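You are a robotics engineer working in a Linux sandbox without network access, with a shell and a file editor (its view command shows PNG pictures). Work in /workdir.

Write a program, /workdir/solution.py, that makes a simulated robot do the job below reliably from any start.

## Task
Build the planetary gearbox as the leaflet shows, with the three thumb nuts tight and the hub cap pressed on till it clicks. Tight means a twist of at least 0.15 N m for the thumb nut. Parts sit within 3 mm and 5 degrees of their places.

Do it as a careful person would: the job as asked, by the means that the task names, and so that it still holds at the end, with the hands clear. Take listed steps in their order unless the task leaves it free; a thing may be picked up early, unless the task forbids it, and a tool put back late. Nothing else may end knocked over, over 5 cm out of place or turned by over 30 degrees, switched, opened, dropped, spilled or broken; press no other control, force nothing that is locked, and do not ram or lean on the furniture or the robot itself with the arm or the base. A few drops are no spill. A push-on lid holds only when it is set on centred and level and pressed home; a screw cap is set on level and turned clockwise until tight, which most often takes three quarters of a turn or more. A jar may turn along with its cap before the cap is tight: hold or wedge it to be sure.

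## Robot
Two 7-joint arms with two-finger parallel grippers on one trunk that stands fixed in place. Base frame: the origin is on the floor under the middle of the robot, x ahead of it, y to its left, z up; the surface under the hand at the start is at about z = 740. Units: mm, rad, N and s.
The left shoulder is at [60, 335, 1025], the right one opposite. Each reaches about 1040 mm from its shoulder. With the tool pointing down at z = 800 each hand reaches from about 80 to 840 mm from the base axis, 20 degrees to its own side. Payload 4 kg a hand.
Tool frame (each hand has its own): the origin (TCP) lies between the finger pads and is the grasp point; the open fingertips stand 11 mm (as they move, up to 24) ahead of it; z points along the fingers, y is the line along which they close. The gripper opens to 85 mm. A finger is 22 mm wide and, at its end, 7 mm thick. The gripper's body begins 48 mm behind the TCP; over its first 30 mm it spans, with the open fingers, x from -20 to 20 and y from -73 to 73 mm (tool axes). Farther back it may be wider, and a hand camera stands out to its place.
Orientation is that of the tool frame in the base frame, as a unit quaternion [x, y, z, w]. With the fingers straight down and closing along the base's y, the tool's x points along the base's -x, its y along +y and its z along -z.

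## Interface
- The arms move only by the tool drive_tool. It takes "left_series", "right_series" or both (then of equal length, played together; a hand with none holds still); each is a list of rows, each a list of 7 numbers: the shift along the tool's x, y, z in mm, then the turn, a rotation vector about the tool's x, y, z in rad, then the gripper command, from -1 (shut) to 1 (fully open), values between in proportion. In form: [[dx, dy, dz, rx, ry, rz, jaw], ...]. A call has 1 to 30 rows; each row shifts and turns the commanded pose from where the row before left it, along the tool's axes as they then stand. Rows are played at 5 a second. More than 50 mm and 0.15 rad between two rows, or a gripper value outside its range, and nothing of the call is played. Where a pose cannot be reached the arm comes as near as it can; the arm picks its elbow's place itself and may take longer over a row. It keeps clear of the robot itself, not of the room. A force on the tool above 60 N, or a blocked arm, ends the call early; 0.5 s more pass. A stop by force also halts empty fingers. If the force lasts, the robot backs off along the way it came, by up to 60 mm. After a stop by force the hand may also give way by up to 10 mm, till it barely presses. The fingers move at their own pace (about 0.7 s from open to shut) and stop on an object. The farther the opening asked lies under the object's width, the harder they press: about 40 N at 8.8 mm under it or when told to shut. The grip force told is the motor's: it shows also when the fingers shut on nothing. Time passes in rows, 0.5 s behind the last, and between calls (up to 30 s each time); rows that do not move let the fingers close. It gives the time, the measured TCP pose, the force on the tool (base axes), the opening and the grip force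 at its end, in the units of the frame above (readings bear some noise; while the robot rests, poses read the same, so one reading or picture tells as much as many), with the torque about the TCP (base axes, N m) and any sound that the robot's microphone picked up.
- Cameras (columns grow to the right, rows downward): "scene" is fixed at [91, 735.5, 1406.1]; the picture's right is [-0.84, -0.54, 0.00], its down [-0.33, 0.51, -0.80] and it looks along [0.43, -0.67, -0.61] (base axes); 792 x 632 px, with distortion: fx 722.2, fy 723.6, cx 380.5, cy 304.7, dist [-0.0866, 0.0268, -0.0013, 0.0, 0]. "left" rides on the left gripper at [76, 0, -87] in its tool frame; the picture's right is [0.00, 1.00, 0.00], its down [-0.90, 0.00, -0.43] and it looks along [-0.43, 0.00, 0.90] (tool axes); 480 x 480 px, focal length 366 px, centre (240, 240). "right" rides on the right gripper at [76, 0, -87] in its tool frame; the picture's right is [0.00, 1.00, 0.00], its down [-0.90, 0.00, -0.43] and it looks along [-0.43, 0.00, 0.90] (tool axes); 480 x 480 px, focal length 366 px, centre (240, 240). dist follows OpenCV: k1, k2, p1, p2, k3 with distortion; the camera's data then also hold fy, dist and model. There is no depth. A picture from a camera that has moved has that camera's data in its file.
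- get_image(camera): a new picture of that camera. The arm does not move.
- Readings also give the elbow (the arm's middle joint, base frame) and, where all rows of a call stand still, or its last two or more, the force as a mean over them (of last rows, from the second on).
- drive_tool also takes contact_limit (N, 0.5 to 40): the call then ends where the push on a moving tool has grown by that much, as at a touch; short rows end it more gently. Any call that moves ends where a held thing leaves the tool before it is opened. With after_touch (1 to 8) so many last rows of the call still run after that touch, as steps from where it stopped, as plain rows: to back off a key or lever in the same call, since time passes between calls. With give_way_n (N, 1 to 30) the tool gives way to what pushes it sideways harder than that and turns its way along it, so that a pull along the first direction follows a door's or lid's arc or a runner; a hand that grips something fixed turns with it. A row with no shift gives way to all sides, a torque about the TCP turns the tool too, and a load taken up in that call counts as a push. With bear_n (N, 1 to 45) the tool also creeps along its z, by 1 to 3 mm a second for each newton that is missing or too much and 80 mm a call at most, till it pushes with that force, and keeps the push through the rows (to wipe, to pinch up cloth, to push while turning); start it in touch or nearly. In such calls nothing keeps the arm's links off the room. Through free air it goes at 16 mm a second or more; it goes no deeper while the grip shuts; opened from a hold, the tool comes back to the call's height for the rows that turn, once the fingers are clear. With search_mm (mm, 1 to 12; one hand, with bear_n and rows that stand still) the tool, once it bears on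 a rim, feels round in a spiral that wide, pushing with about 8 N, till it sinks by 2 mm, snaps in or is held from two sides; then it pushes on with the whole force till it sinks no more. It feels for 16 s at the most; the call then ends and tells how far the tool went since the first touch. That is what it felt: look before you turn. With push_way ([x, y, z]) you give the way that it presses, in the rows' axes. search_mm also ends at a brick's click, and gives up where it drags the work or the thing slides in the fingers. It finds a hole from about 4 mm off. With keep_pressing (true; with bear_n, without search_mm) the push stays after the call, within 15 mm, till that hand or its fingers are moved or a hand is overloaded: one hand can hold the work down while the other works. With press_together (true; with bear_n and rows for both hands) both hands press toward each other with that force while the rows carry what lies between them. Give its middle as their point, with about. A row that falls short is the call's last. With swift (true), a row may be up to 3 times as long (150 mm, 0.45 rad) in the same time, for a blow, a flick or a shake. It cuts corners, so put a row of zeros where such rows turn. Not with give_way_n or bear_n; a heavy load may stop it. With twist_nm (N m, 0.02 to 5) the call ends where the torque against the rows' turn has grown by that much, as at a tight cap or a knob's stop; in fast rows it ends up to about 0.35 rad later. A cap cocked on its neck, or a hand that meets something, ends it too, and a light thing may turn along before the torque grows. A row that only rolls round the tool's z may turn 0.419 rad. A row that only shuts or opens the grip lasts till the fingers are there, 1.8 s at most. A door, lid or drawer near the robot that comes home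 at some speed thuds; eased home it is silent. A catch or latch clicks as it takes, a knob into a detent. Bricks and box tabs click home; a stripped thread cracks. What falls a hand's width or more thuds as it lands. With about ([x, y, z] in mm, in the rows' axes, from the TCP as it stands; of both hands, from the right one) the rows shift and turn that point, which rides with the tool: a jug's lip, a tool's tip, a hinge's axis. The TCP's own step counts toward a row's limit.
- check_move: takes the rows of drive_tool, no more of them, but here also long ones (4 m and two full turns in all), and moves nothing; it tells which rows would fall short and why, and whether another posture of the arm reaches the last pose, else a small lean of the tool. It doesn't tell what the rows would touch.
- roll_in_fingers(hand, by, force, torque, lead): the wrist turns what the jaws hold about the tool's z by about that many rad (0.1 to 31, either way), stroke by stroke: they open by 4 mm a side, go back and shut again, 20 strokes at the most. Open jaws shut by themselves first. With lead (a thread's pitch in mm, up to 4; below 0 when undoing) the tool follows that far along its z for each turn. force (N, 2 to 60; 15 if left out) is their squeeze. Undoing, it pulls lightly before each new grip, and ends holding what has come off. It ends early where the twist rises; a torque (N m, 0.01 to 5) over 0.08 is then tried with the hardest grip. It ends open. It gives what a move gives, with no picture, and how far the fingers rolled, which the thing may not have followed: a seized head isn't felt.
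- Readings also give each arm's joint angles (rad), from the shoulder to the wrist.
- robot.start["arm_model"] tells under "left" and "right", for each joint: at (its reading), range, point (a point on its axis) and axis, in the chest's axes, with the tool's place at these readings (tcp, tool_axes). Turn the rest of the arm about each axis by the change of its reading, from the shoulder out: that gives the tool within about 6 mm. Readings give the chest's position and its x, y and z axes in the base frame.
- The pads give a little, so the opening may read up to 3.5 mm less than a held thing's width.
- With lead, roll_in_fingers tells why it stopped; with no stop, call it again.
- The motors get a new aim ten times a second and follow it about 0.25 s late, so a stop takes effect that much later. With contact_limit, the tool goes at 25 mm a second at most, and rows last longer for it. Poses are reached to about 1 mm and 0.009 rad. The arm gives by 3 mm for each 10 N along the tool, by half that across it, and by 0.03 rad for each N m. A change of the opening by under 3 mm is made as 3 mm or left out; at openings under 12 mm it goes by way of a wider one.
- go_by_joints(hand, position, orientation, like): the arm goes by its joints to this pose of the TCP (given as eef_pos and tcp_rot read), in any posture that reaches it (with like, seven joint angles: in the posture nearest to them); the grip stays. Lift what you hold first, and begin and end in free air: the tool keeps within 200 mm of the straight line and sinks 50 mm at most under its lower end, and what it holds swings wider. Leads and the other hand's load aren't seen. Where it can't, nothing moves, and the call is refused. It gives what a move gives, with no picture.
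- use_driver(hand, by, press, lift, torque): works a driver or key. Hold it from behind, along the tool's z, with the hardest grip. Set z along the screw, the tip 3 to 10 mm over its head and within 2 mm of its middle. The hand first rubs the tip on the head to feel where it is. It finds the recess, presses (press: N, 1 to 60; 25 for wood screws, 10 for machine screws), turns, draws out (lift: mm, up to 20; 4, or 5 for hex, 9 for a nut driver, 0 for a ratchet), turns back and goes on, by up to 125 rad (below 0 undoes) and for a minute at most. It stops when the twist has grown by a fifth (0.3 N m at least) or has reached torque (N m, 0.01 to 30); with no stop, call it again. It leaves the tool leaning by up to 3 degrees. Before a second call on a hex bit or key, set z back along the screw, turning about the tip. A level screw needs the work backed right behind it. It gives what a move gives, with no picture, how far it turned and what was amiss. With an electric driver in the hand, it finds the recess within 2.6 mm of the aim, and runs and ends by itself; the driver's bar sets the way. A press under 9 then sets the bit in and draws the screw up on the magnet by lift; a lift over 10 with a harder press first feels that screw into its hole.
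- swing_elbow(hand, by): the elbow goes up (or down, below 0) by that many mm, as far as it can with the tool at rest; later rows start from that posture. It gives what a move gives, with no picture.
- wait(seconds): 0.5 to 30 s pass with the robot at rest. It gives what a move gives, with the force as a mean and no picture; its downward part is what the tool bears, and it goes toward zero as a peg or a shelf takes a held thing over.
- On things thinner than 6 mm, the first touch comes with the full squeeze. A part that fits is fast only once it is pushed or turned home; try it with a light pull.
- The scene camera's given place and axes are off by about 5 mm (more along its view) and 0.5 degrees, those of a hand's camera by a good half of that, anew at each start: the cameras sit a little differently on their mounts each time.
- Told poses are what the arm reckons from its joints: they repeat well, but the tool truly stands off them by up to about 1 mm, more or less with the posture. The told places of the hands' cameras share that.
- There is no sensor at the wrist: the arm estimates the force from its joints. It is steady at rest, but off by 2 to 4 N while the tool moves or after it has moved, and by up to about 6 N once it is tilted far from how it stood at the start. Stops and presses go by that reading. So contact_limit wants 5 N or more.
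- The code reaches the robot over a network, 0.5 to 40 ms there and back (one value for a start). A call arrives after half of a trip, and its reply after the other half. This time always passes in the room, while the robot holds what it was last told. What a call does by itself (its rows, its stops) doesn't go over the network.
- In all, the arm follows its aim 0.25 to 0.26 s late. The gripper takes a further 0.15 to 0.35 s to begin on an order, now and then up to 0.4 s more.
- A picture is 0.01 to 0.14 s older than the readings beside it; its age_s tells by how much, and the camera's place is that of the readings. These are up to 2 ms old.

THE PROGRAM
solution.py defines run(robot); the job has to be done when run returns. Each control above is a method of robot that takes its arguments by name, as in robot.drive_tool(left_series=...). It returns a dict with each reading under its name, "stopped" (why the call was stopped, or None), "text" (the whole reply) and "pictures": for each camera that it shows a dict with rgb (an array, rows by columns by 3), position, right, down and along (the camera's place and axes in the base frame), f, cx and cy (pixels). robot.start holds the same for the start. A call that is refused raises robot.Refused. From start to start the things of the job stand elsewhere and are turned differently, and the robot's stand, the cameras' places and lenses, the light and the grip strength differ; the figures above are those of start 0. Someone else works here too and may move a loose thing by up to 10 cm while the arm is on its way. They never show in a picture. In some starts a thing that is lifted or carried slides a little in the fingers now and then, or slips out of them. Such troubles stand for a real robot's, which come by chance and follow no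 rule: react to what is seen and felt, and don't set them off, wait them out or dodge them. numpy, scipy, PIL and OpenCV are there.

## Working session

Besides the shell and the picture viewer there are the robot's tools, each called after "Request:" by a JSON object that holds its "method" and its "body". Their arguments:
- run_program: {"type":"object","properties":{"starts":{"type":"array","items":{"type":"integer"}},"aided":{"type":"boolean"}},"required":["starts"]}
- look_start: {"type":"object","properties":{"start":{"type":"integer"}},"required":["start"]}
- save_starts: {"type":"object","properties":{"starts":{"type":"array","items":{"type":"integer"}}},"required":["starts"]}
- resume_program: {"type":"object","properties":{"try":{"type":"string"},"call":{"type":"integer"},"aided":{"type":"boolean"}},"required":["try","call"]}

Start 0 reads:
t: 0.0
left_eef_pos: [422.2, 182.6, 1076.0]
left_tcp_rot: [-0.001, 1.0, 0.0, 0.0]
left_force: [0.0, 0.0, 0.0]
left_ft_torque: [0.0, 0.0, 0.0]
left_width: 85.1
left_grasp_force: 0.0
left_joint angles: [-0.035, 0.234, -0.536, 1.529, 0.12, 1.41, 2.632]
left_elbow: [154.0, 340.0, 1435.1]
right_eef_pos: [415.4, -197.3, 1072.2]
right_tcp_rot: [0.0, 1.0, 0.0, 0.0]
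right_force: [0.0, 0.0, 0.0]
right_ft_torque: [0.0, 0.0, 0.0]
right_width: 85.1
right_grasp_force: 0.0
right_joint angles: [-0.326, 0.267, -0.881, 1.567, 0.208, 1.405, 2.569]
right_elbow: [158.1, -370.9, 1432.0]
chest position: [0.0, -0.1, 1024.8]
chest axes: [[1.0, 0.0004, 0.0], [-0.0004, 1.0, 0.0], [0.0, 0.0, 1.0]]
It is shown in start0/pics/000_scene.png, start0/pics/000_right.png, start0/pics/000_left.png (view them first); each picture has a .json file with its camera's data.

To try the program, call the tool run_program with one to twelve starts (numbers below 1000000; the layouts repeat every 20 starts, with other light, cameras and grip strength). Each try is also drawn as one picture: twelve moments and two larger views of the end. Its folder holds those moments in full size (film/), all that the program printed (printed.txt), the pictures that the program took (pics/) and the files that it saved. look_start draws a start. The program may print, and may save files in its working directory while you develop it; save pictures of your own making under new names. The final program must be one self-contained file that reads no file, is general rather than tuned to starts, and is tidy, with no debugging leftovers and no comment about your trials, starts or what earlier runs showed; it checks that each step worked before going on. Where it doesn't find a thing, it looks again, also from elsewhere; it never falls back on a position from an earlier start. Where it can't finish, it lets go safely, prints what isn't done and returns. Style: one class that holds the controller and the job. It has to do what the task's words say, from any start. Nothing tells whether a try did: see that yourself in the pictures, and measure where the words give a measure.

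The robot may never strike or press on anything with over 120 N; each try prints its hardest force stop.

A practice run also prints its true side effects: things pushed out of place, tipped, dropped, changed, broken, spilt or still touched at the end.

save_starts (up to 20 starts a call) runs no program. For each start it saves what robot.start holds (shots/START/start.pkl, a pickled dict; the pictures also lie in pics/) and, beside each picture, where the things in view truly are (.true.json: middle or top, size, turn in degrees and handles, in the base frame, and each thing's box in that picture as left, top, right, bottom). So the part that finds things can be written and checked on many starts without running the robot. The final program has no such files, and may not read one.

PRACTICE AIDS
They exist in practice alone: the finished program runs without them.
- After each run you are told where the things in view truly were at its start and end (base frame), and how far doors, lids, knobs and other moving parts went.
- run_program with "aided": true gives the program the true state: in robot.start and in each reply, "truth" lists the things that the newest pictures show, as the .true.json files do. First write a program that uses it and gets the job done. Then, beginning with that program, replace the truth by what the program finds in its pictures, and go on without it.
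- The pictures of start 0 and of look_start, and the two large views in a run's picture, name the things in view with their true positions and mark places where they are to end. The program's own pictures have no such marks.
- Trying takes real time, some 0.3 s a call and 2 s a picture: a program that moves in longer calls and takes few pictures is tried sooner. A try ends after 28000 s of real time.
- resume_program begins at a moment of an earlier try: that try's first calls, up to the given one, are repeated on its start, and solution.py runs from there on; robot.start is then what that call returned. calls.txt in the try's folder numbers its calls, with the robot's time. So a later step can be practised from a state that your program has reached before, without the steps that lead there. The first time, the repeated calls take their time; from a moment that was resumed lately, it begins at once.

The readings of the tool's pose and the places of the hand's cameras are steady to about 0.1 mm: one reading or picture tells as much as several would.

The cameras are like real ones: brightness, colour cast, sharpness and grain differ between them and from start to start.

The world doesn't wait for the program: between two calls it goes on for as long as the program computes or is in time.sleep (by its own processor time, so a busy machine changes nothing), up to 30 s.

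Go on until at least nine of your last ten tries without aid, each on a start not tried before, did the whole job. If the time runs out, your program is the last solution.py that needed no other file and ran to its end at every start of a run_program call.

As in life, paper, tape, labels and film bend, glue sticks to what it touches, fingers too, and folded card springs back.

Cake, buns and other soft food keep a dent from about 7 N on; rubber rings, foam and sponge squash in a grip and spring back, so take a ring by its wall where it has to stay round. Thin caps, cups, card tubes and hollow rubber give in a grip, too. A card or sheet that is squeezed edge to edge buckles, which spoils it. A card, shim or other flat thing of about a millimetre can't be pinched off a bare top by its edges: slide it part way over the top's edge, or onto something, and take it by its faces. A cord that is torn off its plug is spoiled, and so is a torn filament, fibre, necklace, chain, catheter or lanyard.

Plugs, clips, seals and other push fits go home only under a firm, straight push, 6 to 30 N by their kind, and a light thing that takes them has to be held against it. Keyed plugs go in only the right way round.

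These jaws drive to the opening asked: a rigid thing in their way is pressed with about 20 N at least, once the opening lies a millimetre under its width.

```bash
cd /workdir; ls -laR . | head -50; cat start0/pics/*.json; nproc; free -g; python3 -V; python3 -c "import cv2, scipy, numpy; print(cv2.__version__, scipy.__version__, numpy.__version__)"
```

```text
.:
total 16
drwxr-xr-x  4 agent agent 4096 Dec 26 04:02 .
drwxr-xr-x 22 root  root  4096 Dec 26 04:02 ..
drwxr-xr-x  2 agent agent 4096 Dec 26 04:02 pics
drwxr-xr-x  3 agent agent 4096 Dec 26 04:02 start0

./pics:
total 8
drwxr-xr-x 2 agent agent 4096 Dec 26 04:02 .
drwxr-xr-x 4 agent agent 4096 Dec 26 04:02 ..

./start0:
total 12
drwxr-xr-x 3 agent agent 4096 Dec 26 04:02 .
drwxr-xr-x 4 agent agent 4096 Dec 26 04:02 ..
drwxr-xr-x 2 agent agent 4096 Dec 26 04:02 pics

./start0/pics:
total 1396
drwxr-xr-x 2 agent agent   4096 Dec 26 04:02 .
drwxr-xr-x 3 agent agent   4096 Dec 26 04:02 ..
-rw-r--r-- 1 agent agent    193 Jan  1  1970 000_left.json
-rw-r--r-- 1 agent agent 330215 Jan  1  1970 000_left.png
-rw-r--r-- 1 agent agent    193 Jan  1  1970 000_right.json
-rw-r--r-- 1 agent agent 286032 Jan  1  1970 000_right.png
-rw-r--r-- 1 agent agent    272 Jan  1  1970 000_scene.json
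-rw-r--r-- 1 agent agent 787344 Jan  1  1970 000_scene.png
{"position": [346.9, 182.9, 1163.1], "right": [-0.0014, 1.0, -0.0018], "down": [0.9022, 0.002, 0.4312], "along": [0.4312, -0.001, -0.9022], "f": 365.5, "cx": 240.0, "cy": 240.0, "age_s": 0.051}{"position": [340.1, -196.9, 1159.2], "right": [0.0006, 1.0, -0.001], "down": [0.9024, -0.0001, 0.431], "along": [0.431, -0.0012, -0.9024], "f": 365.5, "cx": 240.0, "cy": 240.0, "age_s": 0.041}{"position": [91.0, 735.5, 1406.1], "right": [-0.8389, -0.5443, 0.0], "down": [-0.3295, 0.5079, -0.7959], "along": [0.4332, -0.6677, -0.6055], "f": 722.2, "cx": 380.5, "cy": 304.7, "fy": 723.6, "dist": [-0.0866, 0.0268, -0.0013, 0.0, 0], "model": "radial", "age_s": 0.018}2
               total        used        free      shared  buff/cache   available
Mem:               3           0           3           0           0           3
Swap:              0           0           0
Python 3.13.15
4.12.0 1.16.1 2.3.5
```

View /workdir/start0/pics/000_scene.png

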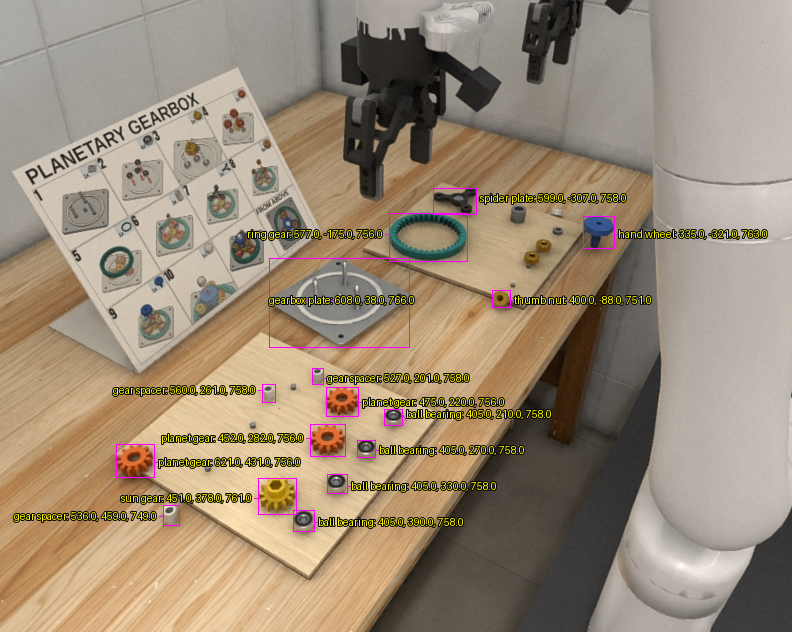

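View /workdir/start0/pics/000_right.png

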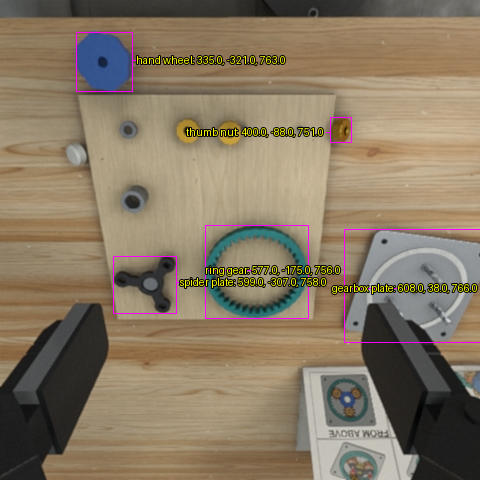

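View /workdir/start0/pics/000_left.png

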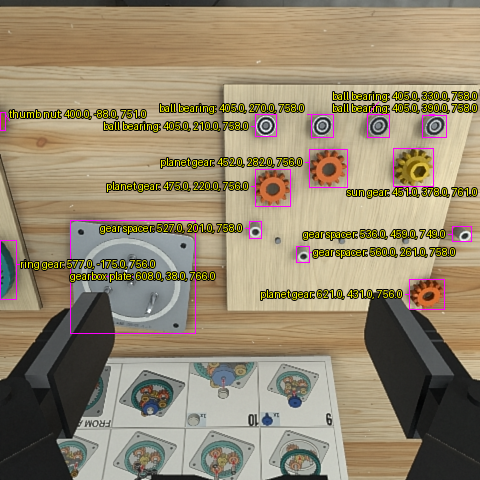

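Request:
{"method": "save_starts", "body": {"starts": [0,1,2,3,4,5,6,7,8,9,10,11,12,13,14,15,16,17,18,19]}}

```text
shots/0: start.pkl, pics/000_scene.true.json, pics/000_right.true.json, pics/000_left.true.json
shots/1: start.pkl, pics/000_scene.true.json, pics/000_right.true.json, pics/000_left.true.json
shots/2: start.pkl, pics/000_scene.true.json, pics/000_right.true.json, pics/000_left.true.json
shots/3: start.pkl, pics/000_scene.true.json, pics/000_right.true.json, pics/000_left.true.json
shots/4: start.pkl, pics/000_scene.true.json, pics/000_right.true.json, pics/000_left.true.json
shots/5: start.pkl, pics/000_scene.true.json, pics/000_right.true.json, pics/000_left.true.json
shots/6: start.pkl, pics/000_scene.true.json, pics/000_right.true.json, pics/000_left.true.json
shots/7: start.pkl, pics/000_scene.true.json, pics/000_right.true.json, pics/000_left.true.json
shots/8: start.pkl, pics/000_scene.true.json, pics/000_right.true.json, pics/000_left.true.json
shots/9: start.pkl, pics/000_scene.true.json, pics/000_right.true.json, pics/000_left.true.json
shots/10: start.pkl, pics/000_scene.true.json, pics/000_right.true.json, pics/000_left.true.json
shots/11: start.pkl, pics/000_scene.true.json, pics/000_right.true.json, pics/000_left.true.json
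shots/12: start.pkl, pics/000_scene.true.json, pics/000_right.true.json, pics/000_left.true.json
shots/13: start.pkl, pics/000_scene.true.json, pics/000_right.true.json, pics/000_left.true.json
shots/14: start.pkl, pics/000_scene.true.json, pics/000_right.true.json, pics/000_left.true.json
shots/15: start.pkl, pics/000_scene.true.json, pics/000_right.true.json, pics/000_left.true.json
shots/16: start.pkl, pics/000_scene.true.json, pics/000_right.true.json, pics/000_left.true.json
shots/17: start.pkl, pics/000_scene.true.json, pics/000_right.true.json, pics/000_left.true.json
shots/18: start.pkl, pics/000_scene.true.json, pics/000_right.true.json, pics/000_left.true.json
shots/19: start.pkl, pics/000_scene.true.json, pics/000_right.true.json, pics/000_left.true.json
```

Request:
{"method": "look_start", "body": {"start": 1}}

```text
t: 0.0
left_eef_pos: [411.8, 204.4, 1078.6]
left_tcp_rot: [0.0, 1.0, 0.0, 0.0]
left_force: [0.0, 0.0, 0.0]
left_ft_torque: [0.0, 0.0, 0.0]
left_width: 85.2
left_grasp_force: 0.1
left_joint angles: [0.014, 0.175, -0.393, 1.576, 0.068, 1.405, 2.728]
left_elbow: [130.0, 334.8, 1440.0]
right_eef_pos: [437.1, -143.2, 1073.3]
right_tcp_rot: [0.0, 1.0, 0.001, 0.001]
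right_force: [0.0, 0.0, 0.0]
right_ft_torque: [0.0, 0.0, 0.0]
right_width: 85.2
right_grasp_force: 0.0
right_joint angles: [-0.037, 0.339, -0.702, 1.443, 0.218, 1.436, 2.475]
right_elbow: [196.0, -342.1, 1422.8]
chest position: [-0.1, -0.1, 1024.7]
chest axes: [[1.0, 0.0004, 0.0], [-0.0004, 1.0, 0.0], [0.0, 0.0, 1.0]]
pictures: runs/002_start1/pics/000_scene.png, runs/002_start1/pics/000_right.png, runs/002_start1/pics/000_left.png
```

```bash
cd /workdir; ls -R shots/0; cat shots/0/pics/000_scene.true.json; echo; cat shots/0/pics/000_right.true.json; echo; python3 -c "
import pickle
d=pickle.load(open('shots/0/start.pkl','rb'))
for k,v in d.items():
    if k=='pictures':
        for c,p in v.items(): print(c,{a:(b if a!='rgb' else b.shape) for a,b in p.items()})
    else: print(k,v)
"
```

```text
shots/0:
pics
start.pkl

shots/0/pics:
000_left.json
000_left.png
000_left.true.json
000_right.json
000_right.png
000_right.true.json
000_scene.json
000_scene.png
000_scene.true.json
{"time_s": 0.0, "things": [{"name": "gearbox plate", "centre": [608.0, 38.0, 766.0], "size": [156.0, 156.0, 52.0], "yaw": 82.0, "tilt": 0, "foot_top_z": [740.0, 792.0], "box": [269, 258, 409, 347]}, {"name": "ball bearing", "centre": [405.0, 390.0, 758.0], "size": [22.0, 22.0, 7.0], "yaw": -90.0, "tilt": 0, "foot_top_z": [755.0, 762.0], "box": [293, 510, 314, 531]}, {"name": "ball bearing", "centre": [405.0, 330.0, 758.0], "size": [22.0, 22.0, 7.0], "yaw": -90.0, "tilt": 0, "foot_top_z": [755.0, 762.0], "box": [327, 474, 347, 493]}, {"name": "ball bearing", "centre": [405.0, 270.0, 758.0], "size": [22.0, 22.0, 7.0], "yaw": -90.0, "tilt": 0, "foot_top_z": [755.0, 762.0], "box": [357, 440, 375, 457]}, {"name": "ball bearing", "centre": [405.0, 210.0, 758.0], "size": [22.0, 22.0, 7.0], "yaw": -90.0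, "tilt": 0, "foot_top_z": [755.0, 762.0], "box": [384, 409, 402, 425]}, {"name": "planet gear", "centre": [621.0, 431.0, 756.0], "size": [41.0, 41.0, 14.0], "yaw": -62.0, "tilt": 0, "foot_top_z": [749.0, 763.0], "box": [116, 444, 154, 477]}, {"name": "gear spacer", "centre": [536.0, 459.0, 749.0], "size": [14.0, 14.0, 18.0], "yaw": 119.0, "tilt": 0, "foot_top_z": [740.0, 758.0], "box": [163, 505, 179, 525]}, {"name": "planet gear", "centre": [452.0, 282.0, 756.0], "size": [41.0, 41.0, 14.0], "yaw": 9.0, "tilt": 0, "foot_top_z": [749.0, 763.0], "box": [310, 424, 345, 456]}, {"name": "gear spacer", "centre": [527.0, 201.0, 758.0], "size": [14.0, 14.0, 18.0], "yaw": -127.0, "tilt": 0, "foot_top_z": [749.0, 767.0], "box": [312, 368, 323, 384]}, {"name": "planet gear", "centre": [475.0, 220.0, 756.0], "size": [41.0, 41.0, 14.0], "yaw": -68.0, "tilt": 0, "foot_top_z": [749.0, 763.0], "box": [326, 387, 358, 416]}, {"name": "gear spacer", "centre": [560.0, 261.0, 758.0], "size": [14.0, 14.0, 18.0], "yaw": -104.0, "tilt": 0, "foot_top_z": [749.0, 767.0], "box": [262, 384, 275, 402]}, {"name": "sun gear", "centre": [451.0, 378.0, 761.0], "size": [41.0, 41.0, 25.0], "yaw": -84.0, "tilt": 0, "foot_top_z": [749.0, 774.0], "box": [258, 478, 296, 514]}, {"name": "ring gear", "centre": [577.0, -175.0, 756.0], "size": [130.0, 130.0, 14.0], "yaw": -92.0, "tilt": 0, "foot_top_z": [749.0, 763.0], "box": [389, 213, 467, 261]}, {"name": "spider plate", "centre": [599.0, -307.0, 758.0], "size": [83.0, 75.0, 8.0], "yaw": -70.0, "tilt": 0, "foot_top_z": [754.0, 762.0], "box": [433, 188, 476, 214]}, {"name": "hand wheel", "centre": [335.0, -321.0, 763.0], "size": [50.0, 50.0, 47.0], "yaw": -144.0, "tilt": 0, "foot_top_z": [740.0, 787.0], "box": [583, 216, 614, 248]}, {"name": "thumb nut", "centre":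 [400.0, -88.0, 751.0], "size": [25.0, 25.0, 14.0], "yaw": -65.0, "tilt": 48, "foot_top_z": [735.0, 768.0], "box": [492, 290, 510, 307]}]}
{"time_s": 0.0, "things": [{"name": "gearbox plate", "centre": [608.0, 38.0, 766.0], "size": [156.0, 156.0, 52.0], "yaw": 82.0, "tilt": 0, "foot_top_z": [740.0, 792.0], "box": [344, 229, 480, 342]}, {"name": "ball bearing", "centre": [405.0, 390.0, 758.0], "size": [22.0, 22.0, 7.0], "yaw": -90.0, "tilt": 0, "foot_top_z": [755.0, 762.0]}, {"name": "ball bearing", "centre": [405.0, 330.0, 758.0], "size": [22.0, 22.0, 7.0], "yaw": -90.0, "tilt": 0, "foot_top_z": [755.0, 762.0]}, {"name": "ball bearing", "centre": [405.0, 270.0, 758.0], "size": [22.0, 22.0, 7.0], "yaw": -90.0, "tilt": 0, "foot_top_z": [755.0, 762.0]}, {"name": "ball bearing", "centre": [405.0, 210.0, 758.0], "size": [22.0, 22.0, 7.0], "yaw": -90.0, "tilt": 0, "foot_top_z": [755.0, 762.0]}, {"name": "planet gear", "centre": [621.0, 431.0, 756.0], "size": [41.0, 41.0, 14.0], "yaw": -62.0, "tilt": 0, "foot_top_z": [749.0, 763.0]}, {"name": "gear spacer", "centre": [536.0, 459.0, 749.0], "size": [14.0, 14.0, 18.0], "yaw": 119.0, "tilt": 0, "foot_top_z": [740.0, 758.0]}, {"name": "planet gear", "centre": [452.0, 282.0, 756.0], "size": [41.0, 41.0, 14.0], "yaw": 9.0, "tilt": 0, "foot_top_z": [749.0, 763.0]}, {"name": "gear spacer", "centre": [527.0, 201.0, 758.0], "size": [14.0, 14.0, 18.0], "yaw": -127.0, "tilt": 0, "foot_top_z": [749.0, 767.0]}, {"name": "planet gear", "centre": [475.0, 220.0, 756.0], "size": [41.0, 41.0, 14.0], "yaw": -68.0, "tilt": 0, "foot_top_z": [749.0, 763.0]}, {"name": "gear spacer", "centre": [560.0, 261.0, 758.0], "size": [14.0, 14.0, 18.0], "yaw": -104.0, "tilt": 0, "foot_top_z": [749.0, 767.0]}, {"name": "sun gear", "centre": [451.0, 378.0, 761.0],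 "size": [41.0, 41.0, 25.0], "yaw": -84.0, "tilt": 0, "foot_top_z": [749.0, 774.0]}, {"name": "ring gear", "centre": [577.0, -175.0, 756.0], "size": [130.0, 130.0, 14.0], "yaw": -92.0, "tilt": 0, "foot_top_z": [749.0, 763.0], "box": [205, 225, 308, 318]}, {"name": "spider plate", "centre": [599.0, -307.0, 758.0], "size": [83.0, 75.0, 8.0], "yaw": -70.0, "tilt": 0, "foot_top_z": [754.0, 762.0], "box": [113, 256, 176, 313]}, {"name": "hand wheel", "centre": [335.0, -321.0, 763.0], "size": [50.0, 50.0, 47.0], "yaw": -144.0, "tilt": 0, "foot_top_z": [740.0, 787.0], "box": [76, 32, 132, 91]}, {"name": "thumb nut", "centre": [400.0, -88.0, 751.0], "size": [25.0, 25.0, 14.0], "yaw": -65.0, "tilt": 48, "foot_top_z": [735.0, 768.0], "box": [330, 117, 351, 142]}]}
stopped None
text t: 0.0
left_eef_pos: [422.2, 182.6, 1076.0]
left_tcp_rot: [-0.001, 1.0, 0.0, 0.0]
left_force: [0.0, 0.0, 0.0]
left_ft_torque: [0.0, 0.0, 0.0]
left_width: 85.1
left_grasp_force: 0.0
left_joint angles: [-0.035, 0.234, -0.536, 1.529, 0.12, 1.41, 2.632]
left_elbow: [154.0, 340.0, 1435.1]
right_eef_pos: [415.4, -197.3, 1072.2]
right_tcp_rot: [0.0, 1.0, 0.0, 0.0]
right_force: [0.0, 0.0, 0.0]
right_ft_torque: [0.0, 0.0, 0.0]
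right_width: 85.1
right_grasp_force: 0.0
right_joint angles: [-0.326, 0.267, -0.881, 1.567, 0.208, 1.405, 2.569]
right_elbow: [158.1, -370.9, 1432.0]
chest position: [0.0, -0.1, 1024.8]
chest axes: [[1.0, 0.0004, 0.0], [-0.0004, 1.0, 0.0], [0.0, 0.0, 1.0]]
t 0.0
left_eef_pos [422.2, 182.6, 1076.0]
left_tcp_rot [-0.001, 1.0, 0.0, 0.0]
left_force [0.0, 0.0, 0.0]
left_ft_torque [0.0, 0.0, 0.0]
left_width 85.1
left_grasp_force 0.0
left_joint angles [-0.035, 0.234, -0.536, 1.529, 0.12, 1.41, 2.632]
left_elbow [154.0, 340.0, 1435.1]
right_eef_pos [415.4, -197.3, 1072.2]
right_tcp_rot [0.0, 1.0, 0.0, 0.0]
right_force [0.0, 0.0, 0.0]
right_ft_torque [0.0, 0.0, 0.0]
right_width 85.1
right_grasp_force 0.0
right_joint angles [-0.326, 0.267, -0.881, 1.567, 0.208, 1.405, 2.569]
right_elbow [158.1, -370.9, 1432.0]
chest position [0.0, -0.1, 1024.8]
chest axes [[1.0, 0.0004, 0.0], [-0.0004, 1.0, 0.0], [0.0, 0.0, 1.0]]
scene {'position': array([  91. ,  735.5, 1406.1]), 'right': array([-0.8389, -0.5443,  0.    ]), 'down': array([-0.3295,  0.5079, -0.7959]), 'along': array([ 0.4332, -0.6677, -0.6055]), 'f': 722.2, 'cx': 380.5, 'cy': 304.7, 'fy': 723.6, 'dist': array([-0.0866,  0.0268, -0.0013,  0.    ,  0.    ]), 'model': 'radial', 'age_s': 0.018, 'rgb': (632, 792, 3)}
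right {'position': array([ 340.1, -196.9, 1159.2]), 'right': array([ 6.e-04,  1.e+00, -1.e-03]), 'down': array([ 9.024e-01, -1.000e-04,  4.310e-01]), 'along': array([ 0.431 , -0.0012, -0.9024]), 'f': 365.5, 'cx': 240.0, 'cy': 240.0, 'age_s': 0.041, 'rgb': (480, 480, 3)}
left {'position': array([ 346.9,  182.9, 1163.1]), 'right': array([-0.0014,  1.    , -0.0018]), 'down': array([0.9022, 0.002 , 0.4312]), 'along': array([ 0.4312, -0.001 , -0.9022]), 'f': 365.5, 'cx': 240.0, 'cy': 240.0, 'age_s': 0.051, 'rgb': (480, 480, 3)}
arm_model {'left': {'at': [-0.03421, 0.23422, -0.53564, 1.52961, 0.12008, 1.41023, 2.63213], 'range': [[-3.05433, 3.05433], [-2.19911, 2.19911], [-3.05433, 3.05433], [0.03491, 2.53073], [-3.05433, 3.05433], [-2.04204, 2.04204], [-3.05433, 3.05433]], 'point': [[60.0, 330.0, -128.4], [59.8, 335.4, 0.0], [108.4, 343.4, 204.6], [154.2, 339.5, 410.0], [330.9, 233.7, 377.6], [422.2, 182.6, 360.7], [422.2, 182.4, 193.2]], 'axis': [[0.0, 0.0, -1.0], [-0.0342, 0.9994, 0.0], [0.2319, 0.0079, 0.9727], [0.4668, 0.8764, -0.1184], [0.8622, -0.4808, -0.1594], [0.487, 0.8734, -0.0002], [0.0003, -0.0004, -1.0]], 'slides': [False, False, False, False, False, False, False], 'tcp': [422.2, 182.4, 51.2], 'tool_axes': [[-1.0, -0.0008, -0.0003], [-0.0008, 1.0, -0.0004], [0.0003, -0.0004, -1.0]]}, 'right': {'at': [-0.32585, 0.26634, -0.88139, 1.56713, 0.207, 1.40551, 2.56843], 'range': [[-3.05433, 3.05433], [-2.19911, 2.19911], [-3.05433, 3.05433], [0.03491, 2.53073], [-3.05433, 3.05433], [-2.04204, 2.04204], [-3.05433, 3.05433]], 'point': [[60.0, -330.0, -128.4], [58.3, -335.1, 0.0], [108.7, -358.9, 203.0], [158.0, -371.2, 407.2], [327.6, -254.5, 374.3], [415.4, -197.8, 357.0], [415.3, -197.5, 189.5]], 'axis': [[0.0, 0.0, 1.0], [0.3202, 0.9474, 0.0], [-0.2494, 0.0843, -0.9647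], [-0.5016, 0.8409, 0.2032], [-0.8293, -0.5343, 0.1639], [-0.5416, 0.8407, 0.0005], [-0.0003, -0.0007, 1.0]], 'slides': [False, False, False, False, False, False, False], 'tcp': [415.4, -197.4, 47.5], 'tool_axes': [[-1.0, 0.0009, -0.0003], [0.0009, 1.0, 0.0007], [0.0003, 0.0007, -1.0]]}}
```

View /workdir/runs/002_start1/pics/000_scene.png

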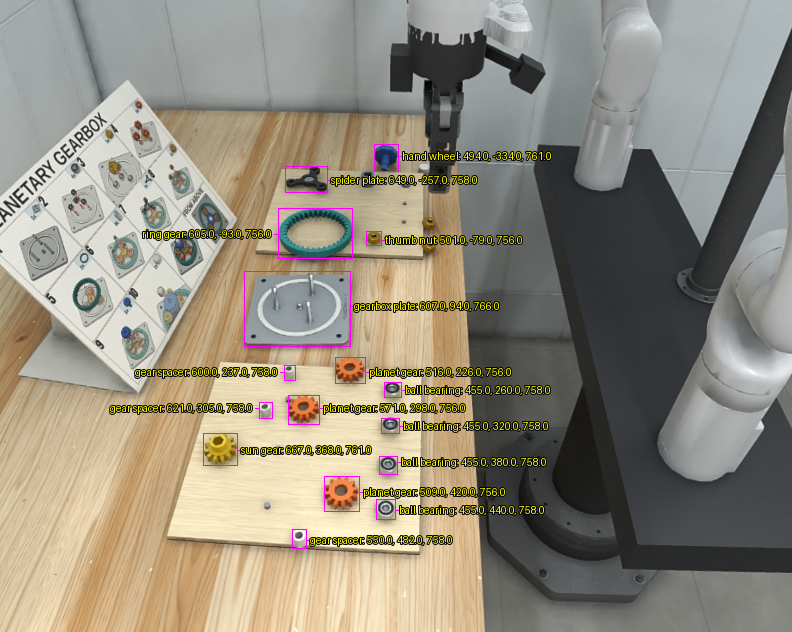

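```bash
cd /workdir; python3 -c "
import json,glob
for s in range(20):
    th={}
    for c in ['scene','left','right']:
        d=json.load(open(f'shots/{s}/pics/000_{c}.true.json'))
        for t in d['things']:
            th[(t['name'],tuple(t['centre']))]=t
    print('--- start',s, json.load(open(f'shots/{s}/pics/000_scene.json'))['position'])
    names=sorted(set(k[0] for k in th))
    for n in names:
        print('  ',n, [t['size'] for k,t in th.items() if k[0]==n][0], ' | '.join('%d,%d z%d y%d t%d'%(t['centre'][0],t['centre'][1],t['foot_top_z'][0],t['yaw'],t['tilt']) for k,t in th.items() if k[0]==n))
"
```

```text
--- start 0 [91.0, 735.5, 1406.1]
   ball bearing [22.0, 22.0, 7.0] 405,390 z755 y-90 t0 | 405,330 z755 y-90 t0 | 405,270 z755 y-90 t0 | 405,210 z755 y-90 t0
   gear spacer [14.0, 14.0, 18.0] 536,459 z740 y119 t0 | 527,201 z749 y-127 t0 | 560,261 z749 y-104 t0
   gearbox plate [156.0, 156.0, 52.0] 608,38 z740 y82 t0
   hand wheel [50.0, 50.0, 47.0] 335,-321 z740 y-144 t0
   planet gear [41.0, 41.0, 14.0] 621,431 z749 y-62 t0 | 452,282 z749 y9 t0 | 475,220 z749 y-68 t0
   ring gear [130.0, 130.0, 14.0] 577,-175 z749 y-92 t0
   spider plate [83.0, 75.0, 8.0] 599,-307 z754 y-70 t0
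   sun gear [41.0, 41.0, 25.0] 451,378 z749 y-84 t0
   thumb nut [25.0, 25.0, 14.0] 400,-88 z735 y-65 t48
--- start 1 [447.0, 813.2, 1424.7]
   ball bearing [22.0, 22.0, 7.0] 455,440 z755 y-90 t0 | 455,380 z755 y-90 t0 | 455,320 z755 y-90 t0 | 455,260 z755 y-90 t0
   gear spacer [14.0, 14.0, 18.0] 550,482 z749 y54 t0 | 600,237 z749 y12 t0 | 621,305 z749 y151 t0
   gearbox plate [156.0, 156.0, 52.0] 607,94 z740 y-86 t0
   hand wheel [50.0, 50.0, 47.0] 494,-334 z721 y-163 t75
   planet gear [41.0, 41.0, 14.0] 509,420 z749 y163 t0 | 571,298 z749 y117 t0 | 516,226 z749 y-170 t0
   ring gear [130.0, 130.0, 14.0] 605,-93 z749 y-177 t0
   spider plate [83.0, 75.0, 8.0] 649,-257 z754 y-70 t0
   sun gear [41.0, 41.0, 25.0] 667,368 z749 y21 t0
   thumb nut [25.0, 25.0, 14.0] 501,-79 z749 y28 t0
--- start 2 [133.9, -41.4, 1805.4]
   ball bearing [22.0, 22.0, 7.0] 405,240 z755 y-90 t0 | 405,180 z755 y-90 t0 | 405,120 z755 y-90 t0 | 405,60 z755 y-90 t0
   gear spacer [14.0, 14.0, 18.0] 624,308 z740 y-154 t0 | 539,109 z749 y-115 t0 | 572,47 z749 y-118 t0
   gearbox plate [156.0, 156.0, 52.0] 570,-104 z740 y-93 t0
   hand wheel [50.0, 50.0, 47.0] 445,-543 z740 y-170 t0
   planet gear [41.0, 41.0, 14.0] 584,231 z749 y-68 t0 | 475,150 z749 y-79 t0 | 419,-52 z740 y137 t0
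   ring gear [130.0, 130.0, 14.0] 529,-295 z749 y164 t0
   spider plate [83.0, 75.0, 8.0] 599,-457 z754 y-70 t0
   sun gear [41.0, 41.0, 25.0] 532,309 z740 y89 t0
   thumb nut [25.0, 25.0, 14.0] 371,-264 z749 y-59 t0
--- start 3 [317.9, 848.9, 1220.0]
   ball bearing [22.0, 22.0, 7.0] 436,334 z755 y-91 t0 | 434,274 z755 y-91 t0 | 433,214 z755 y-91 t0 | 432,154 z755 y-91 t0
   gear spacer [14.0, 14.0, 18.0] 687,389 z738 y169 t90 | 474,237 z749 y-6 t0 | 608,157 z749 y-70 t0
   gearbox plate [156.0, 156.0, 52.0] 647,-23 z740 y-83 t0
   hand wheel [50.0, 50.0, 47.0] 539,-359 z749 y-90 t0
   planet gear [41.0, 41.0, 14.0] 491,336 z749 y75 t0 | 529,251 z749 y165 t0 | 474,-7 z740 y18 t0
   ring gear [130.0, 130.0, 14.0] 575,-219 z749 y-86 t0
   spider plate [83.0, 75.0, 8.0] 663,-351 z754 y-70 t0
   sun gear [41.0, 41.0, 25.0] 611,301 z749 y17 t0
   thumb nut [25.0, 25.0, 14.0] 439,-144 z749 y5 t0
--- start 4 [111.1, 769.4, 1200.4]
   ball bearing [22.0, 22.0, 7.0] 336,307 z755 y-95 t0 | 330,248 z755 y-95 t0 | 325,188 z755 y-95 t0 | 320,128 z755 y-95 t0
   gear spacer [14.0, 14.0, 18.0] 341,339 z749 y-179 t0 | 283,130 z749 y-39 t0 | 466,189 z749 y-116 t0
   gearbox plate [156.0, 156.0, 52.0] 448,-64 z740 y-89 t0
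   hand wheel [50.0, 50.0, 47.0] 302,-496 z740 y164 t0
   planet gear [41.0, 41.0, 14.0] 475,321 z749 y-138 t0 | 380,193 z749 y155 t0 | 423,120 z749 y54 t0
   ring gear [130.0, 130.0, 14.0] 412,-242 z749 y26 t0
   spider plate [83.0, 75.0, 8.0] 499,-407 z754 y-70 t0
   sun gear [41.0, 41.0, 25.0] 284,290 z739 y171 t21
   thumb nut [25.0, 25.0, 14.0] 300,-230 z749 y-90 t0
--- start 5 [237.6, 804.1, 1068.6]
   ball bearing [22.0, 22.0, 7.0] 355,290 z755 y-90 t0 | 355,230 z755 y-90 t0 | 355,170 z755 y-90 t0 | 355,110 z755 y-90 t0
   gear spacer [14.0, 14.0, 18.0] 519,265 z749 y77 t0 | 495,210 z749 y-90 t0 | 587,68 z749 y-156 t0
   gearbox plate [156.0, 156.0, 52.0] 561,-62 z740 y89 t0
   hand wheel [50.0, 50.0, 47.0] 343,-473 z740 y98 t0
   planet gear [41.0, 41.0, 14.0] 446,216 z749 y159 t0 | 524,71 z749 y-168 t0 | 395,-69 z740 y41 t0
   ring gear [130.0, 130.0, 14.0] 465,-234 z749 y-6 t0
   spider plate [83.0, 75.0, 8.0] 549,-407 z754 y-70 t0
   sun gear [41.0, 41.0, 25.0] 555,317 z749 y95 t0
   thumb nut [25.0, 25.0, 14.0] 306,-196 z736 y171 t41
--- start 6 [39.6, 26.0, 1774.5]
   ball bearing [22.0, 22.0, 7.0] 333,344 z755 y-92 t0 | 331,284 z755 y-92 t0 | 329,224 z755 y-92 t0 | 327,164 z755 y-92 t0
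   gear spacer [14.0, 14.0, 18.0] 580,293 z749 y11 t0 | 447,224 z749 y117 t0 | 477,121 z749 y-6 t0
   gearbox plate [156.0, 156.0, 52.0] 522,-5 z740 y-80 t0
   hand wheel [50.0, 50.0, 47.0] 331,-449 z740 y140 t0
   planet gear [41.0, 41.0, 14.0] 547,375 z749 y11 t0 | 392,259 z749 y-163 t0 | 380,-47 z740 y45 t0
   ring gear [130.0, 130.0, 14.0] 530,-202 z749 y152 t0
   spider plate [83.0, 75.0, 8.0] 549,-357 z754 y-70 t0
   sun gear [41.0, 41.0, 25.0] 441,344 z749 y112 t0
   thumb nut [25.0, 25.0, 14.0] 350,-180 z749 y-90 t0
--- start 7 [174.1, 59.3, 1850.8]
   ball bearing [22.0, 22.0, 7.0] 305,440 z755 y-90 t0 | 305,380 z755 y-90 t0 | 305,320 z755 y-90 t0 | 305,260 z755 y-90 t0
   gear spacer [14.0, 14.0, 18.0] 466,508 z740 y-134 t0 | 271,342 z749 y-148 t0 | 479,351 z749 y92 t0
   gearbox plate [156.0, 156.0, 52.0] 486,84 z740 y-92 t0
   hand wheel [50.0, 50.0, 47.0] 391,-220 z749 y22 t0
   planet gear [41.0, 41.0, 14.0] 278,515 z740 y60 t0 | 463,224 z749 y-1 t0 | 328,168 z740 y136 t0
   ring gear [130.0, 130.0, 14.0] 463,-90 z749 y83 t0
   spider plate [83.0, 75.0, 8.0] 502,-256 z754 y-71 t0
   sun gear [41.0, 41.0, 25.0] 549,507 z740 y34 t0
   thumb nut [25.0, 25.0, 14.0] 326,-86 z749 y-50 t0
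--- start 8 [31.5, -95.0, 1807.0]
   ball bearing [22.0, 22.0, 7.0] 355,390 z755 y-90 t0 | 355,330 z755 y-90 t0 | 355,270 z755 y-90 t0 | 355,210 z755 y-90 t0
   gear spacer [14.0, 14.0, 18.0] 327,453 z740 y152 t0 | 292,301 z739 y-90 t90 | 499,259 z749 y139 t0
   gearbox plate [156.0, 156.0, 52.0] 531,33 z740 y-108 t0
   hand wheel [50.0, 50.0, 47.0] 425,-397 z740 y94 t0
   planet gear [41.0, 41.0, 14.0] 415,453 z740 y91 t14 | 425,300 z749 y-79 t0 | 377,68 z740 y108 t0
   ring gear [130.0, 130.0, 14.0] 530,-154 z749 y-6 t0
   spider plate [83.0, 75.0, 8.0] 549,-307 z754 y-70 t0
   sun gear [41.0, 41.0, 25.0] 598,438 z738 y-38 t23
   thumb nut [25.0, 25.0, 14.0] 305,-184 z738 y-107 t17
--- start 9 [241.1, -39.5, 1805.3]
   ball bearing [22.0, 22.0, 7.0] 405,440 z755 y-90 t0 | 405,380 z755 y-90 t0 | 405,320 z755 y-90 t0 | 405,260 z755 y-90 t0
   gear spacer [14.0, 14.0, 18.0] 370,384 z749 y147 t0 | 550,320 z749 y-134 t0 | 369,351 z749 y-163 t0
   gearbox plate [156.0, 156.0, 52.0] 574,107 z740 y82 t0
   hand wheel [50.0, 50.0, 47.0] 349,-347 z740 y84 t0
   planet gear [41.0, 41.0, 14.0] 459,479 z749 y85 t0 | 475,350 z749 y-79 t0 | 433,49 z740 y-94 t0
   ring gear [130.0, 130.0, 14.0] 510,-84 z749 y72 t0
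   spider plate [83.0, 75.0, 8.0] 598,-257 z754 y-70 t0
   sun gear [41.0, 41.0, 25.0] 625,385 z749 y77 t0
   thumb nut [25.0, 25.0, 14.0] 366,-62 z749 y-134 t0
--- start 10 [288.1, 721.2, 1402.5]
   ball bearing [22.0, 22.0, 7.0] 455,390 z755 y-90 t0 | 455,330 z755 y-90 t0 | 455,270 z755 y-90 t0 | 455,210 z755 y-90 t0
   gear spacer [14.0, 14.0, 18.0] 635,384 z749 y-20 t0 | 663,167 z749 y-52 t0 | 584,262 z749 y12 t0
   gearbox plate [156.0, 156.0, 52.0] 644,25 z740 y-19 t0
   hand wheel [50.0, 50.0, 47.0] 436,-357 z749 y104 t0
   planet gear [41.0, 41.0, 14.0] 655,315 z749 y-119 t0 | 525,300 z749 y-79 t0 | 528,202 z749 y-56 t0
   ring gear [130.0, 130.0, 14.0] 560,-175 z749 y-86 t0
   spider plate [83.0, 75.0, 8.0] 648,-307 z754 y-70 t0
   sun gear [41.0, 41.0, 25.0] 677,377 z749 y92 t0
   thumb nut [25.0, 25.0, 14.0] 405,-187 z737 y-157 t18
--- start 11 [284.0, -70.5, 1821.1]
   ball bearing [22.0, 22.0, 7.0] 455,290 z755 y-90 t0 | 455,230 z755 y-90 t0 | 455,170 z755 y-90 t0 | 455,110 z755 y-90 t0
   gear spacer [14.0, 14.0, 18.0] 661,287 z749 y84 t0 | 712,79 z740 y-124 t0 | 618,162 z749 y163 t0
   gearbox plate [156.0, 156.0, 52.0] 593,-49 z740 y-18 t0
   hand wheel [50.0, 50.0, 47.0] 500,-450 z749 y173 t0
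   planet gear [41.0, 41.0, 14.0] 515,331 z749 y-4 t0 | 508,192 z749 y-14 t0 | 525,95 z749 y44 t0
   ring gear [130.0, 130.0, 14.0] 597,-271 z749 y-92 t0
   spider plate [83.0, 75.0, 8.0] 671,-412 z754 y-76 t0
   sun gear [41.0, 41.0, 25.0] 594,345 z737 y147 t21
   thumb nut [25.0, 25.0, 14.0] 481,-190 z749 y-41 t0
--- start 12 [330.3, 765.7, 1362.3]
   ball bearing [22.0, 22.0, 7.0] 344,325 z755 y-87 t0 | 346,266 z755 y-87 t0 | 349,206 z755 y-87 t0 | 352,146 z755 y-87 t0
   gear spacer [14.0, 14.0, 18.0] 589,263 z749 y-119 t0 | 482,185 z749 y45 t0 | 494,131 z749 y85 t0
   gearbox plate [156.0, 156.0, 52.0] 528,-10 z740 y-80 t0
   hand wheel [50.0, 50.0, 47.0] 404,-364 z749 y-165 t0
   planet gear [41.0, 41.0, 14.0] 420,334 z749 y173 t0 | 418,239 z749 y-76 t0 | 421,138 z749 y-28 t0
   ring gear [130.0, 130.0, 14.0] 503,-183 z749 y-88 t0
   spider plate [83.0, 75.0, 8.0] 565,-343 z754 y-73 t0
   sun gear [41.0, 41.0, 25.0] 498,272 z749 y-80 t0
   thumb nut [25.0, 25.0, 14.0] 404,-166 z749 y-77 t0
--- start 13 [145.8, -49.8, 1823.5]
   ball bearing [22.0, 22.0, 7.0] 305,390 z755 y-90 t0 | 305,330 z755 y-90 t0 | 305,270 z755 y-90 t0 | 305,210 z755 y-90 t0
   gear spacer [14.0, 14.0, 18.0] 355,338 z749 y-14 t0 | 478,180 z749 y-5 t0 | 338,275 z749 y177 t0
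   gearbox plate [156.0, 156.0, 52.0] 435,45 z740 y-83 t0
   hand wheel [50.0, 50.0, 47.0] 392,-260 z749 y9 t0
   planet gear [41.0, 41.0, 14.0] 332,447 z737 y-144 t18 | 259,290 z739 y179 t23 | 375,220 z749 y-68 t0
   ring gear [130.0, 130.0, 14.0] 421,-148 z749 y-85 t0
   spider plate [83.0, 75.0, 8.0] 511,-279 z754 y-69 t0
   sun gear [41.0, 41.0, 25.0] 537,421 z749 y0 t0
   thumb nut [25.0, 25.0, 14.0] 256,-129 z740 y-136 t0
--- start 14 [223.3, 973.8, 1093.7]
   ball bearing [22.0, 22.0, 7.0] 355,440 z755 y-90 t0 | 355,380 z755 y-90 t0 | 355,320 z755 y-90 t0 | 355,260 z755 y-90 t0
   gear spacer [14.0, 14.0, 18.0] 570,428 z749 y-152 t0 | 496,336 z749 y68 t0 | 495,280 z749 y-90 t0
   gearbox plate [156.0, 156.0, 52.0] 505,85 z740 y-90 t0
   hand wheel [50.0, 50.0, 47.0] 424,-342 z740 y-109 t0
   planet gear [41.0, 41.0, 14.0] 631,451 z740 y-59 t0 | 444,335 z749 y169 t0 | 425,202 z737 y-122 t17
   ring gear [130.0, 130.0, 14.0] 514,-84 z749 y-100 t0
   spider plate [83.0, 75.0, 8.0] 548,-257 z754 y-70 t0
   sun gear [41.0, 41.0, 25.0] 613,375 z738 y165 t24
   thumb nut [25.0, 25.0, 14.0] 294,-62 z740 y-161 t0
--- start 15 [31.5, 322.1, 1669.9]
   ball bearing [22.0, 22.0, 7.0] 405,340 z755 y-90 t0 | 405,280 z755 y-90 t0 | 405,220 z755 y-90 t0 | 405,160 z755 y-90 t0
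   gear spacer [14.0, 14.0, 18.0] 659,393 z740 y-1 t0 | 543,230 z749 y-115 t0 | 372,198 z749 y116 t0
   gearbox plate [156.0, 156.0, 52.0] 564,-9 z740 y-94 t0
   hand wheel [50.0, 50.0, 47.0] 335,-414 z740 y-74 t0
   planet gear [41.0, 41.0, 14.0] 593,305 z749 y-123 t0 | 580,126 z749 y-99 t0 | 450,131 z749 y-176 t0
   ring gear [130.0, 130.0, 14.0] 528,-191 z749 y-109 t0
   spider plate [83.0, 75.0, 8.0] 599,-357 z754 y-70 t0
   sun gear [41.0, 41.0, 25.0] 603,384 z749 y-124 t0
   thumb nut [25.0, 25.0, 14.0] 355,-151 z735 y71 t37
--- start 16 [150.1, 881.6, 1173.8]
   ball bearing [22.0, 22.0, 7.0] 405,440 z755 y-90 t0 | 405,380 z755 y-90 t0 | 405,320 z755 y-90 t0 | 405,260 z755 y-90 t0
   gear spacer [14.0, 14.0, 18.0] 392,473 z749 y-157 t0 | 524,340 z749 y-134 t0 | 570,299 z749 y-96 t0
   gearbox plate [156.0, 156.0, 52.0] 567,85 z740 y66 t0
   hand wheel [50.0, 50.0, 47.0] 352,-339 z740 y71 t0
   planet gear [41.0, 41.0, 14.0] 593,448 z749 y-108 t0 | 475,350 z749 y-79 t0 | 515,253 z749 y60 t0
   ring gear [130.0, 130.0, 14.0] 516,-111 z749 y-92 t0
   spider plate [83.0, 75.0, 8.0] 598,-257 z754 y-70 t0
   sun gear [41.0, 41.0, 25.0] 671,410 z740 y-179 t16
   thumb nut [25.0, 25.0, 14.0] 373,-122 z749 y-104 t0
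--- start 17 [258.4, -155.7, 1830.6]
   ball bearing [22.0, 22.0, 7.0] 355,240 z755 y-90 t0 | 355,180 z755 y-90 t0 | 355,120 z755 y-90 t0 | 355,60 z755 y-90 t0
   gear spacer [14.0, 14.0, 18.0] 423,295 z740 y96 t0 | 353,19 z749 y137 t0 | 608,3 z738 y13 t90
   gearbox plate [156.0, 156.0, 52.0] 480,-104 z740 y-9 t0
   planet gear [41.0, 41.0, 14.0] 582,276 z749 y121 t0 | 508,43 z749 y95 t0 | 430,34 z749 y-27 t0
   ring gear [130.0, 130.0, 14.0] 510,-295 z749 y-108 t0
   spider plate [83.0, 75.0, 8.0] 549,-457 z754 y-70 t0
   sun gear [41.0, 41.0, 25.0] 574,163 z749 y29 t0
   thumb nut [25.0, 25.0, 14.0] 363,-268 z749 y-52 t0 | 350,-340 z749 y-90 t0
--- start 18 [-19.6, 808.2, 1054.6]
   ball bearing [22.0, 22.0, 7.0] 355,340 z755 y-90 t0 | 355,280 z755 y-90 t0 | 355,220 z755 y-90 t0 | 355,160 z755 y-90 t0
   gear spacer [14.0, 14.0, 18.0] 476,299 z749 y19 t0 | 492,216 z749 y16 t0 | 306,163 z740 y-46 t0
   gearbox plate [156.0, 156.0, 52.0] 532,-5 z740 y-90 t0
   hand wheel [50.0, 50.0, 47.0] 288,-446 z740 y55 t0
   planet gear [41.0, 41.0, 14.0] 575,366 z749 y-159 t0 | 433,239 z749 y-35 t0 | 465,116 z749 y86 t0
   ring gear [130.0, 130.0, 14.0] 485,-182 z749 y12 t0
   spider plate [83.0, 75.0, 8.0] 549,-357 z754 y-70 t0
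   sun gear [41.0, 41.0, 25.0] 381,408 z740 y160 t0
   thumb nut [25.0, 25.0, 14.0] 308,-242 z734 y138 t48
--- start 19 [139.4, 916.6, 1763.3]
   ball bearing [22.0, 22.0, 7.0] 455,390 z755 y-90 t0 | 455,330 z755 y-90 t0 | 455,270 z755 y-90 t0 | 455,210 z755 y-90 t0
   gear spacer [14.0, 14.0, 18.0] 570,321 z749 y0 t0 | 422,285 z749 y9 t0 | 440,176 z749 y99 t0
   gearbox plate [156.0, 156.0, 52.0] 577,41 z740 y-95 t0
   hand wheel [50.0, 50.0, 47.0] 550,-394 z740 y158 t0
   planet gear [41.0, 41.0, 14.0] 635,366 z749 y-2 t0 | 627,196 z749 y-31 t0 | 515,170 z749 y-2 t0
   ring gear [130.0, 130.0, 14.0] 602,-148 z749 y116 t0
   spider plate [83.0, 75.0, 8.0] 648,-307 z754 y-70 t0
   sun gear [41.0, 41.0, 25.0] 557,456 z739 y-175 t14
   thumb nut [25.0, 25.0, 14.0] 427,-106 z749 y-89 t0
```

```bash
cd /workdir; mkdir -p tmp; python3 -c "
import pickle,numpy as np,cv2
for g in range(2):
  rows=[]
  for r in range(5):
    row=[]
    for c in range(2):
        s=g*10+r*2+c
        d=pickle.load(open(f'shots/{s}/start.pkl','rb'))
        im=np.hstack([d['pictures']['right']['rgb'],d['pictures']['left']['rgb']])[:400]
        im=im.copy(); cv2.putText(im,str(s),(5,25),0,1,(255,0,0),2)
        row.append(im)
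    rows.append(np.hstack(row))
  cv2.imwrite(f'tmp/m{g}.png',np.vstack(rows)[:,:,::-1])
"
```

```text
(no output)
```

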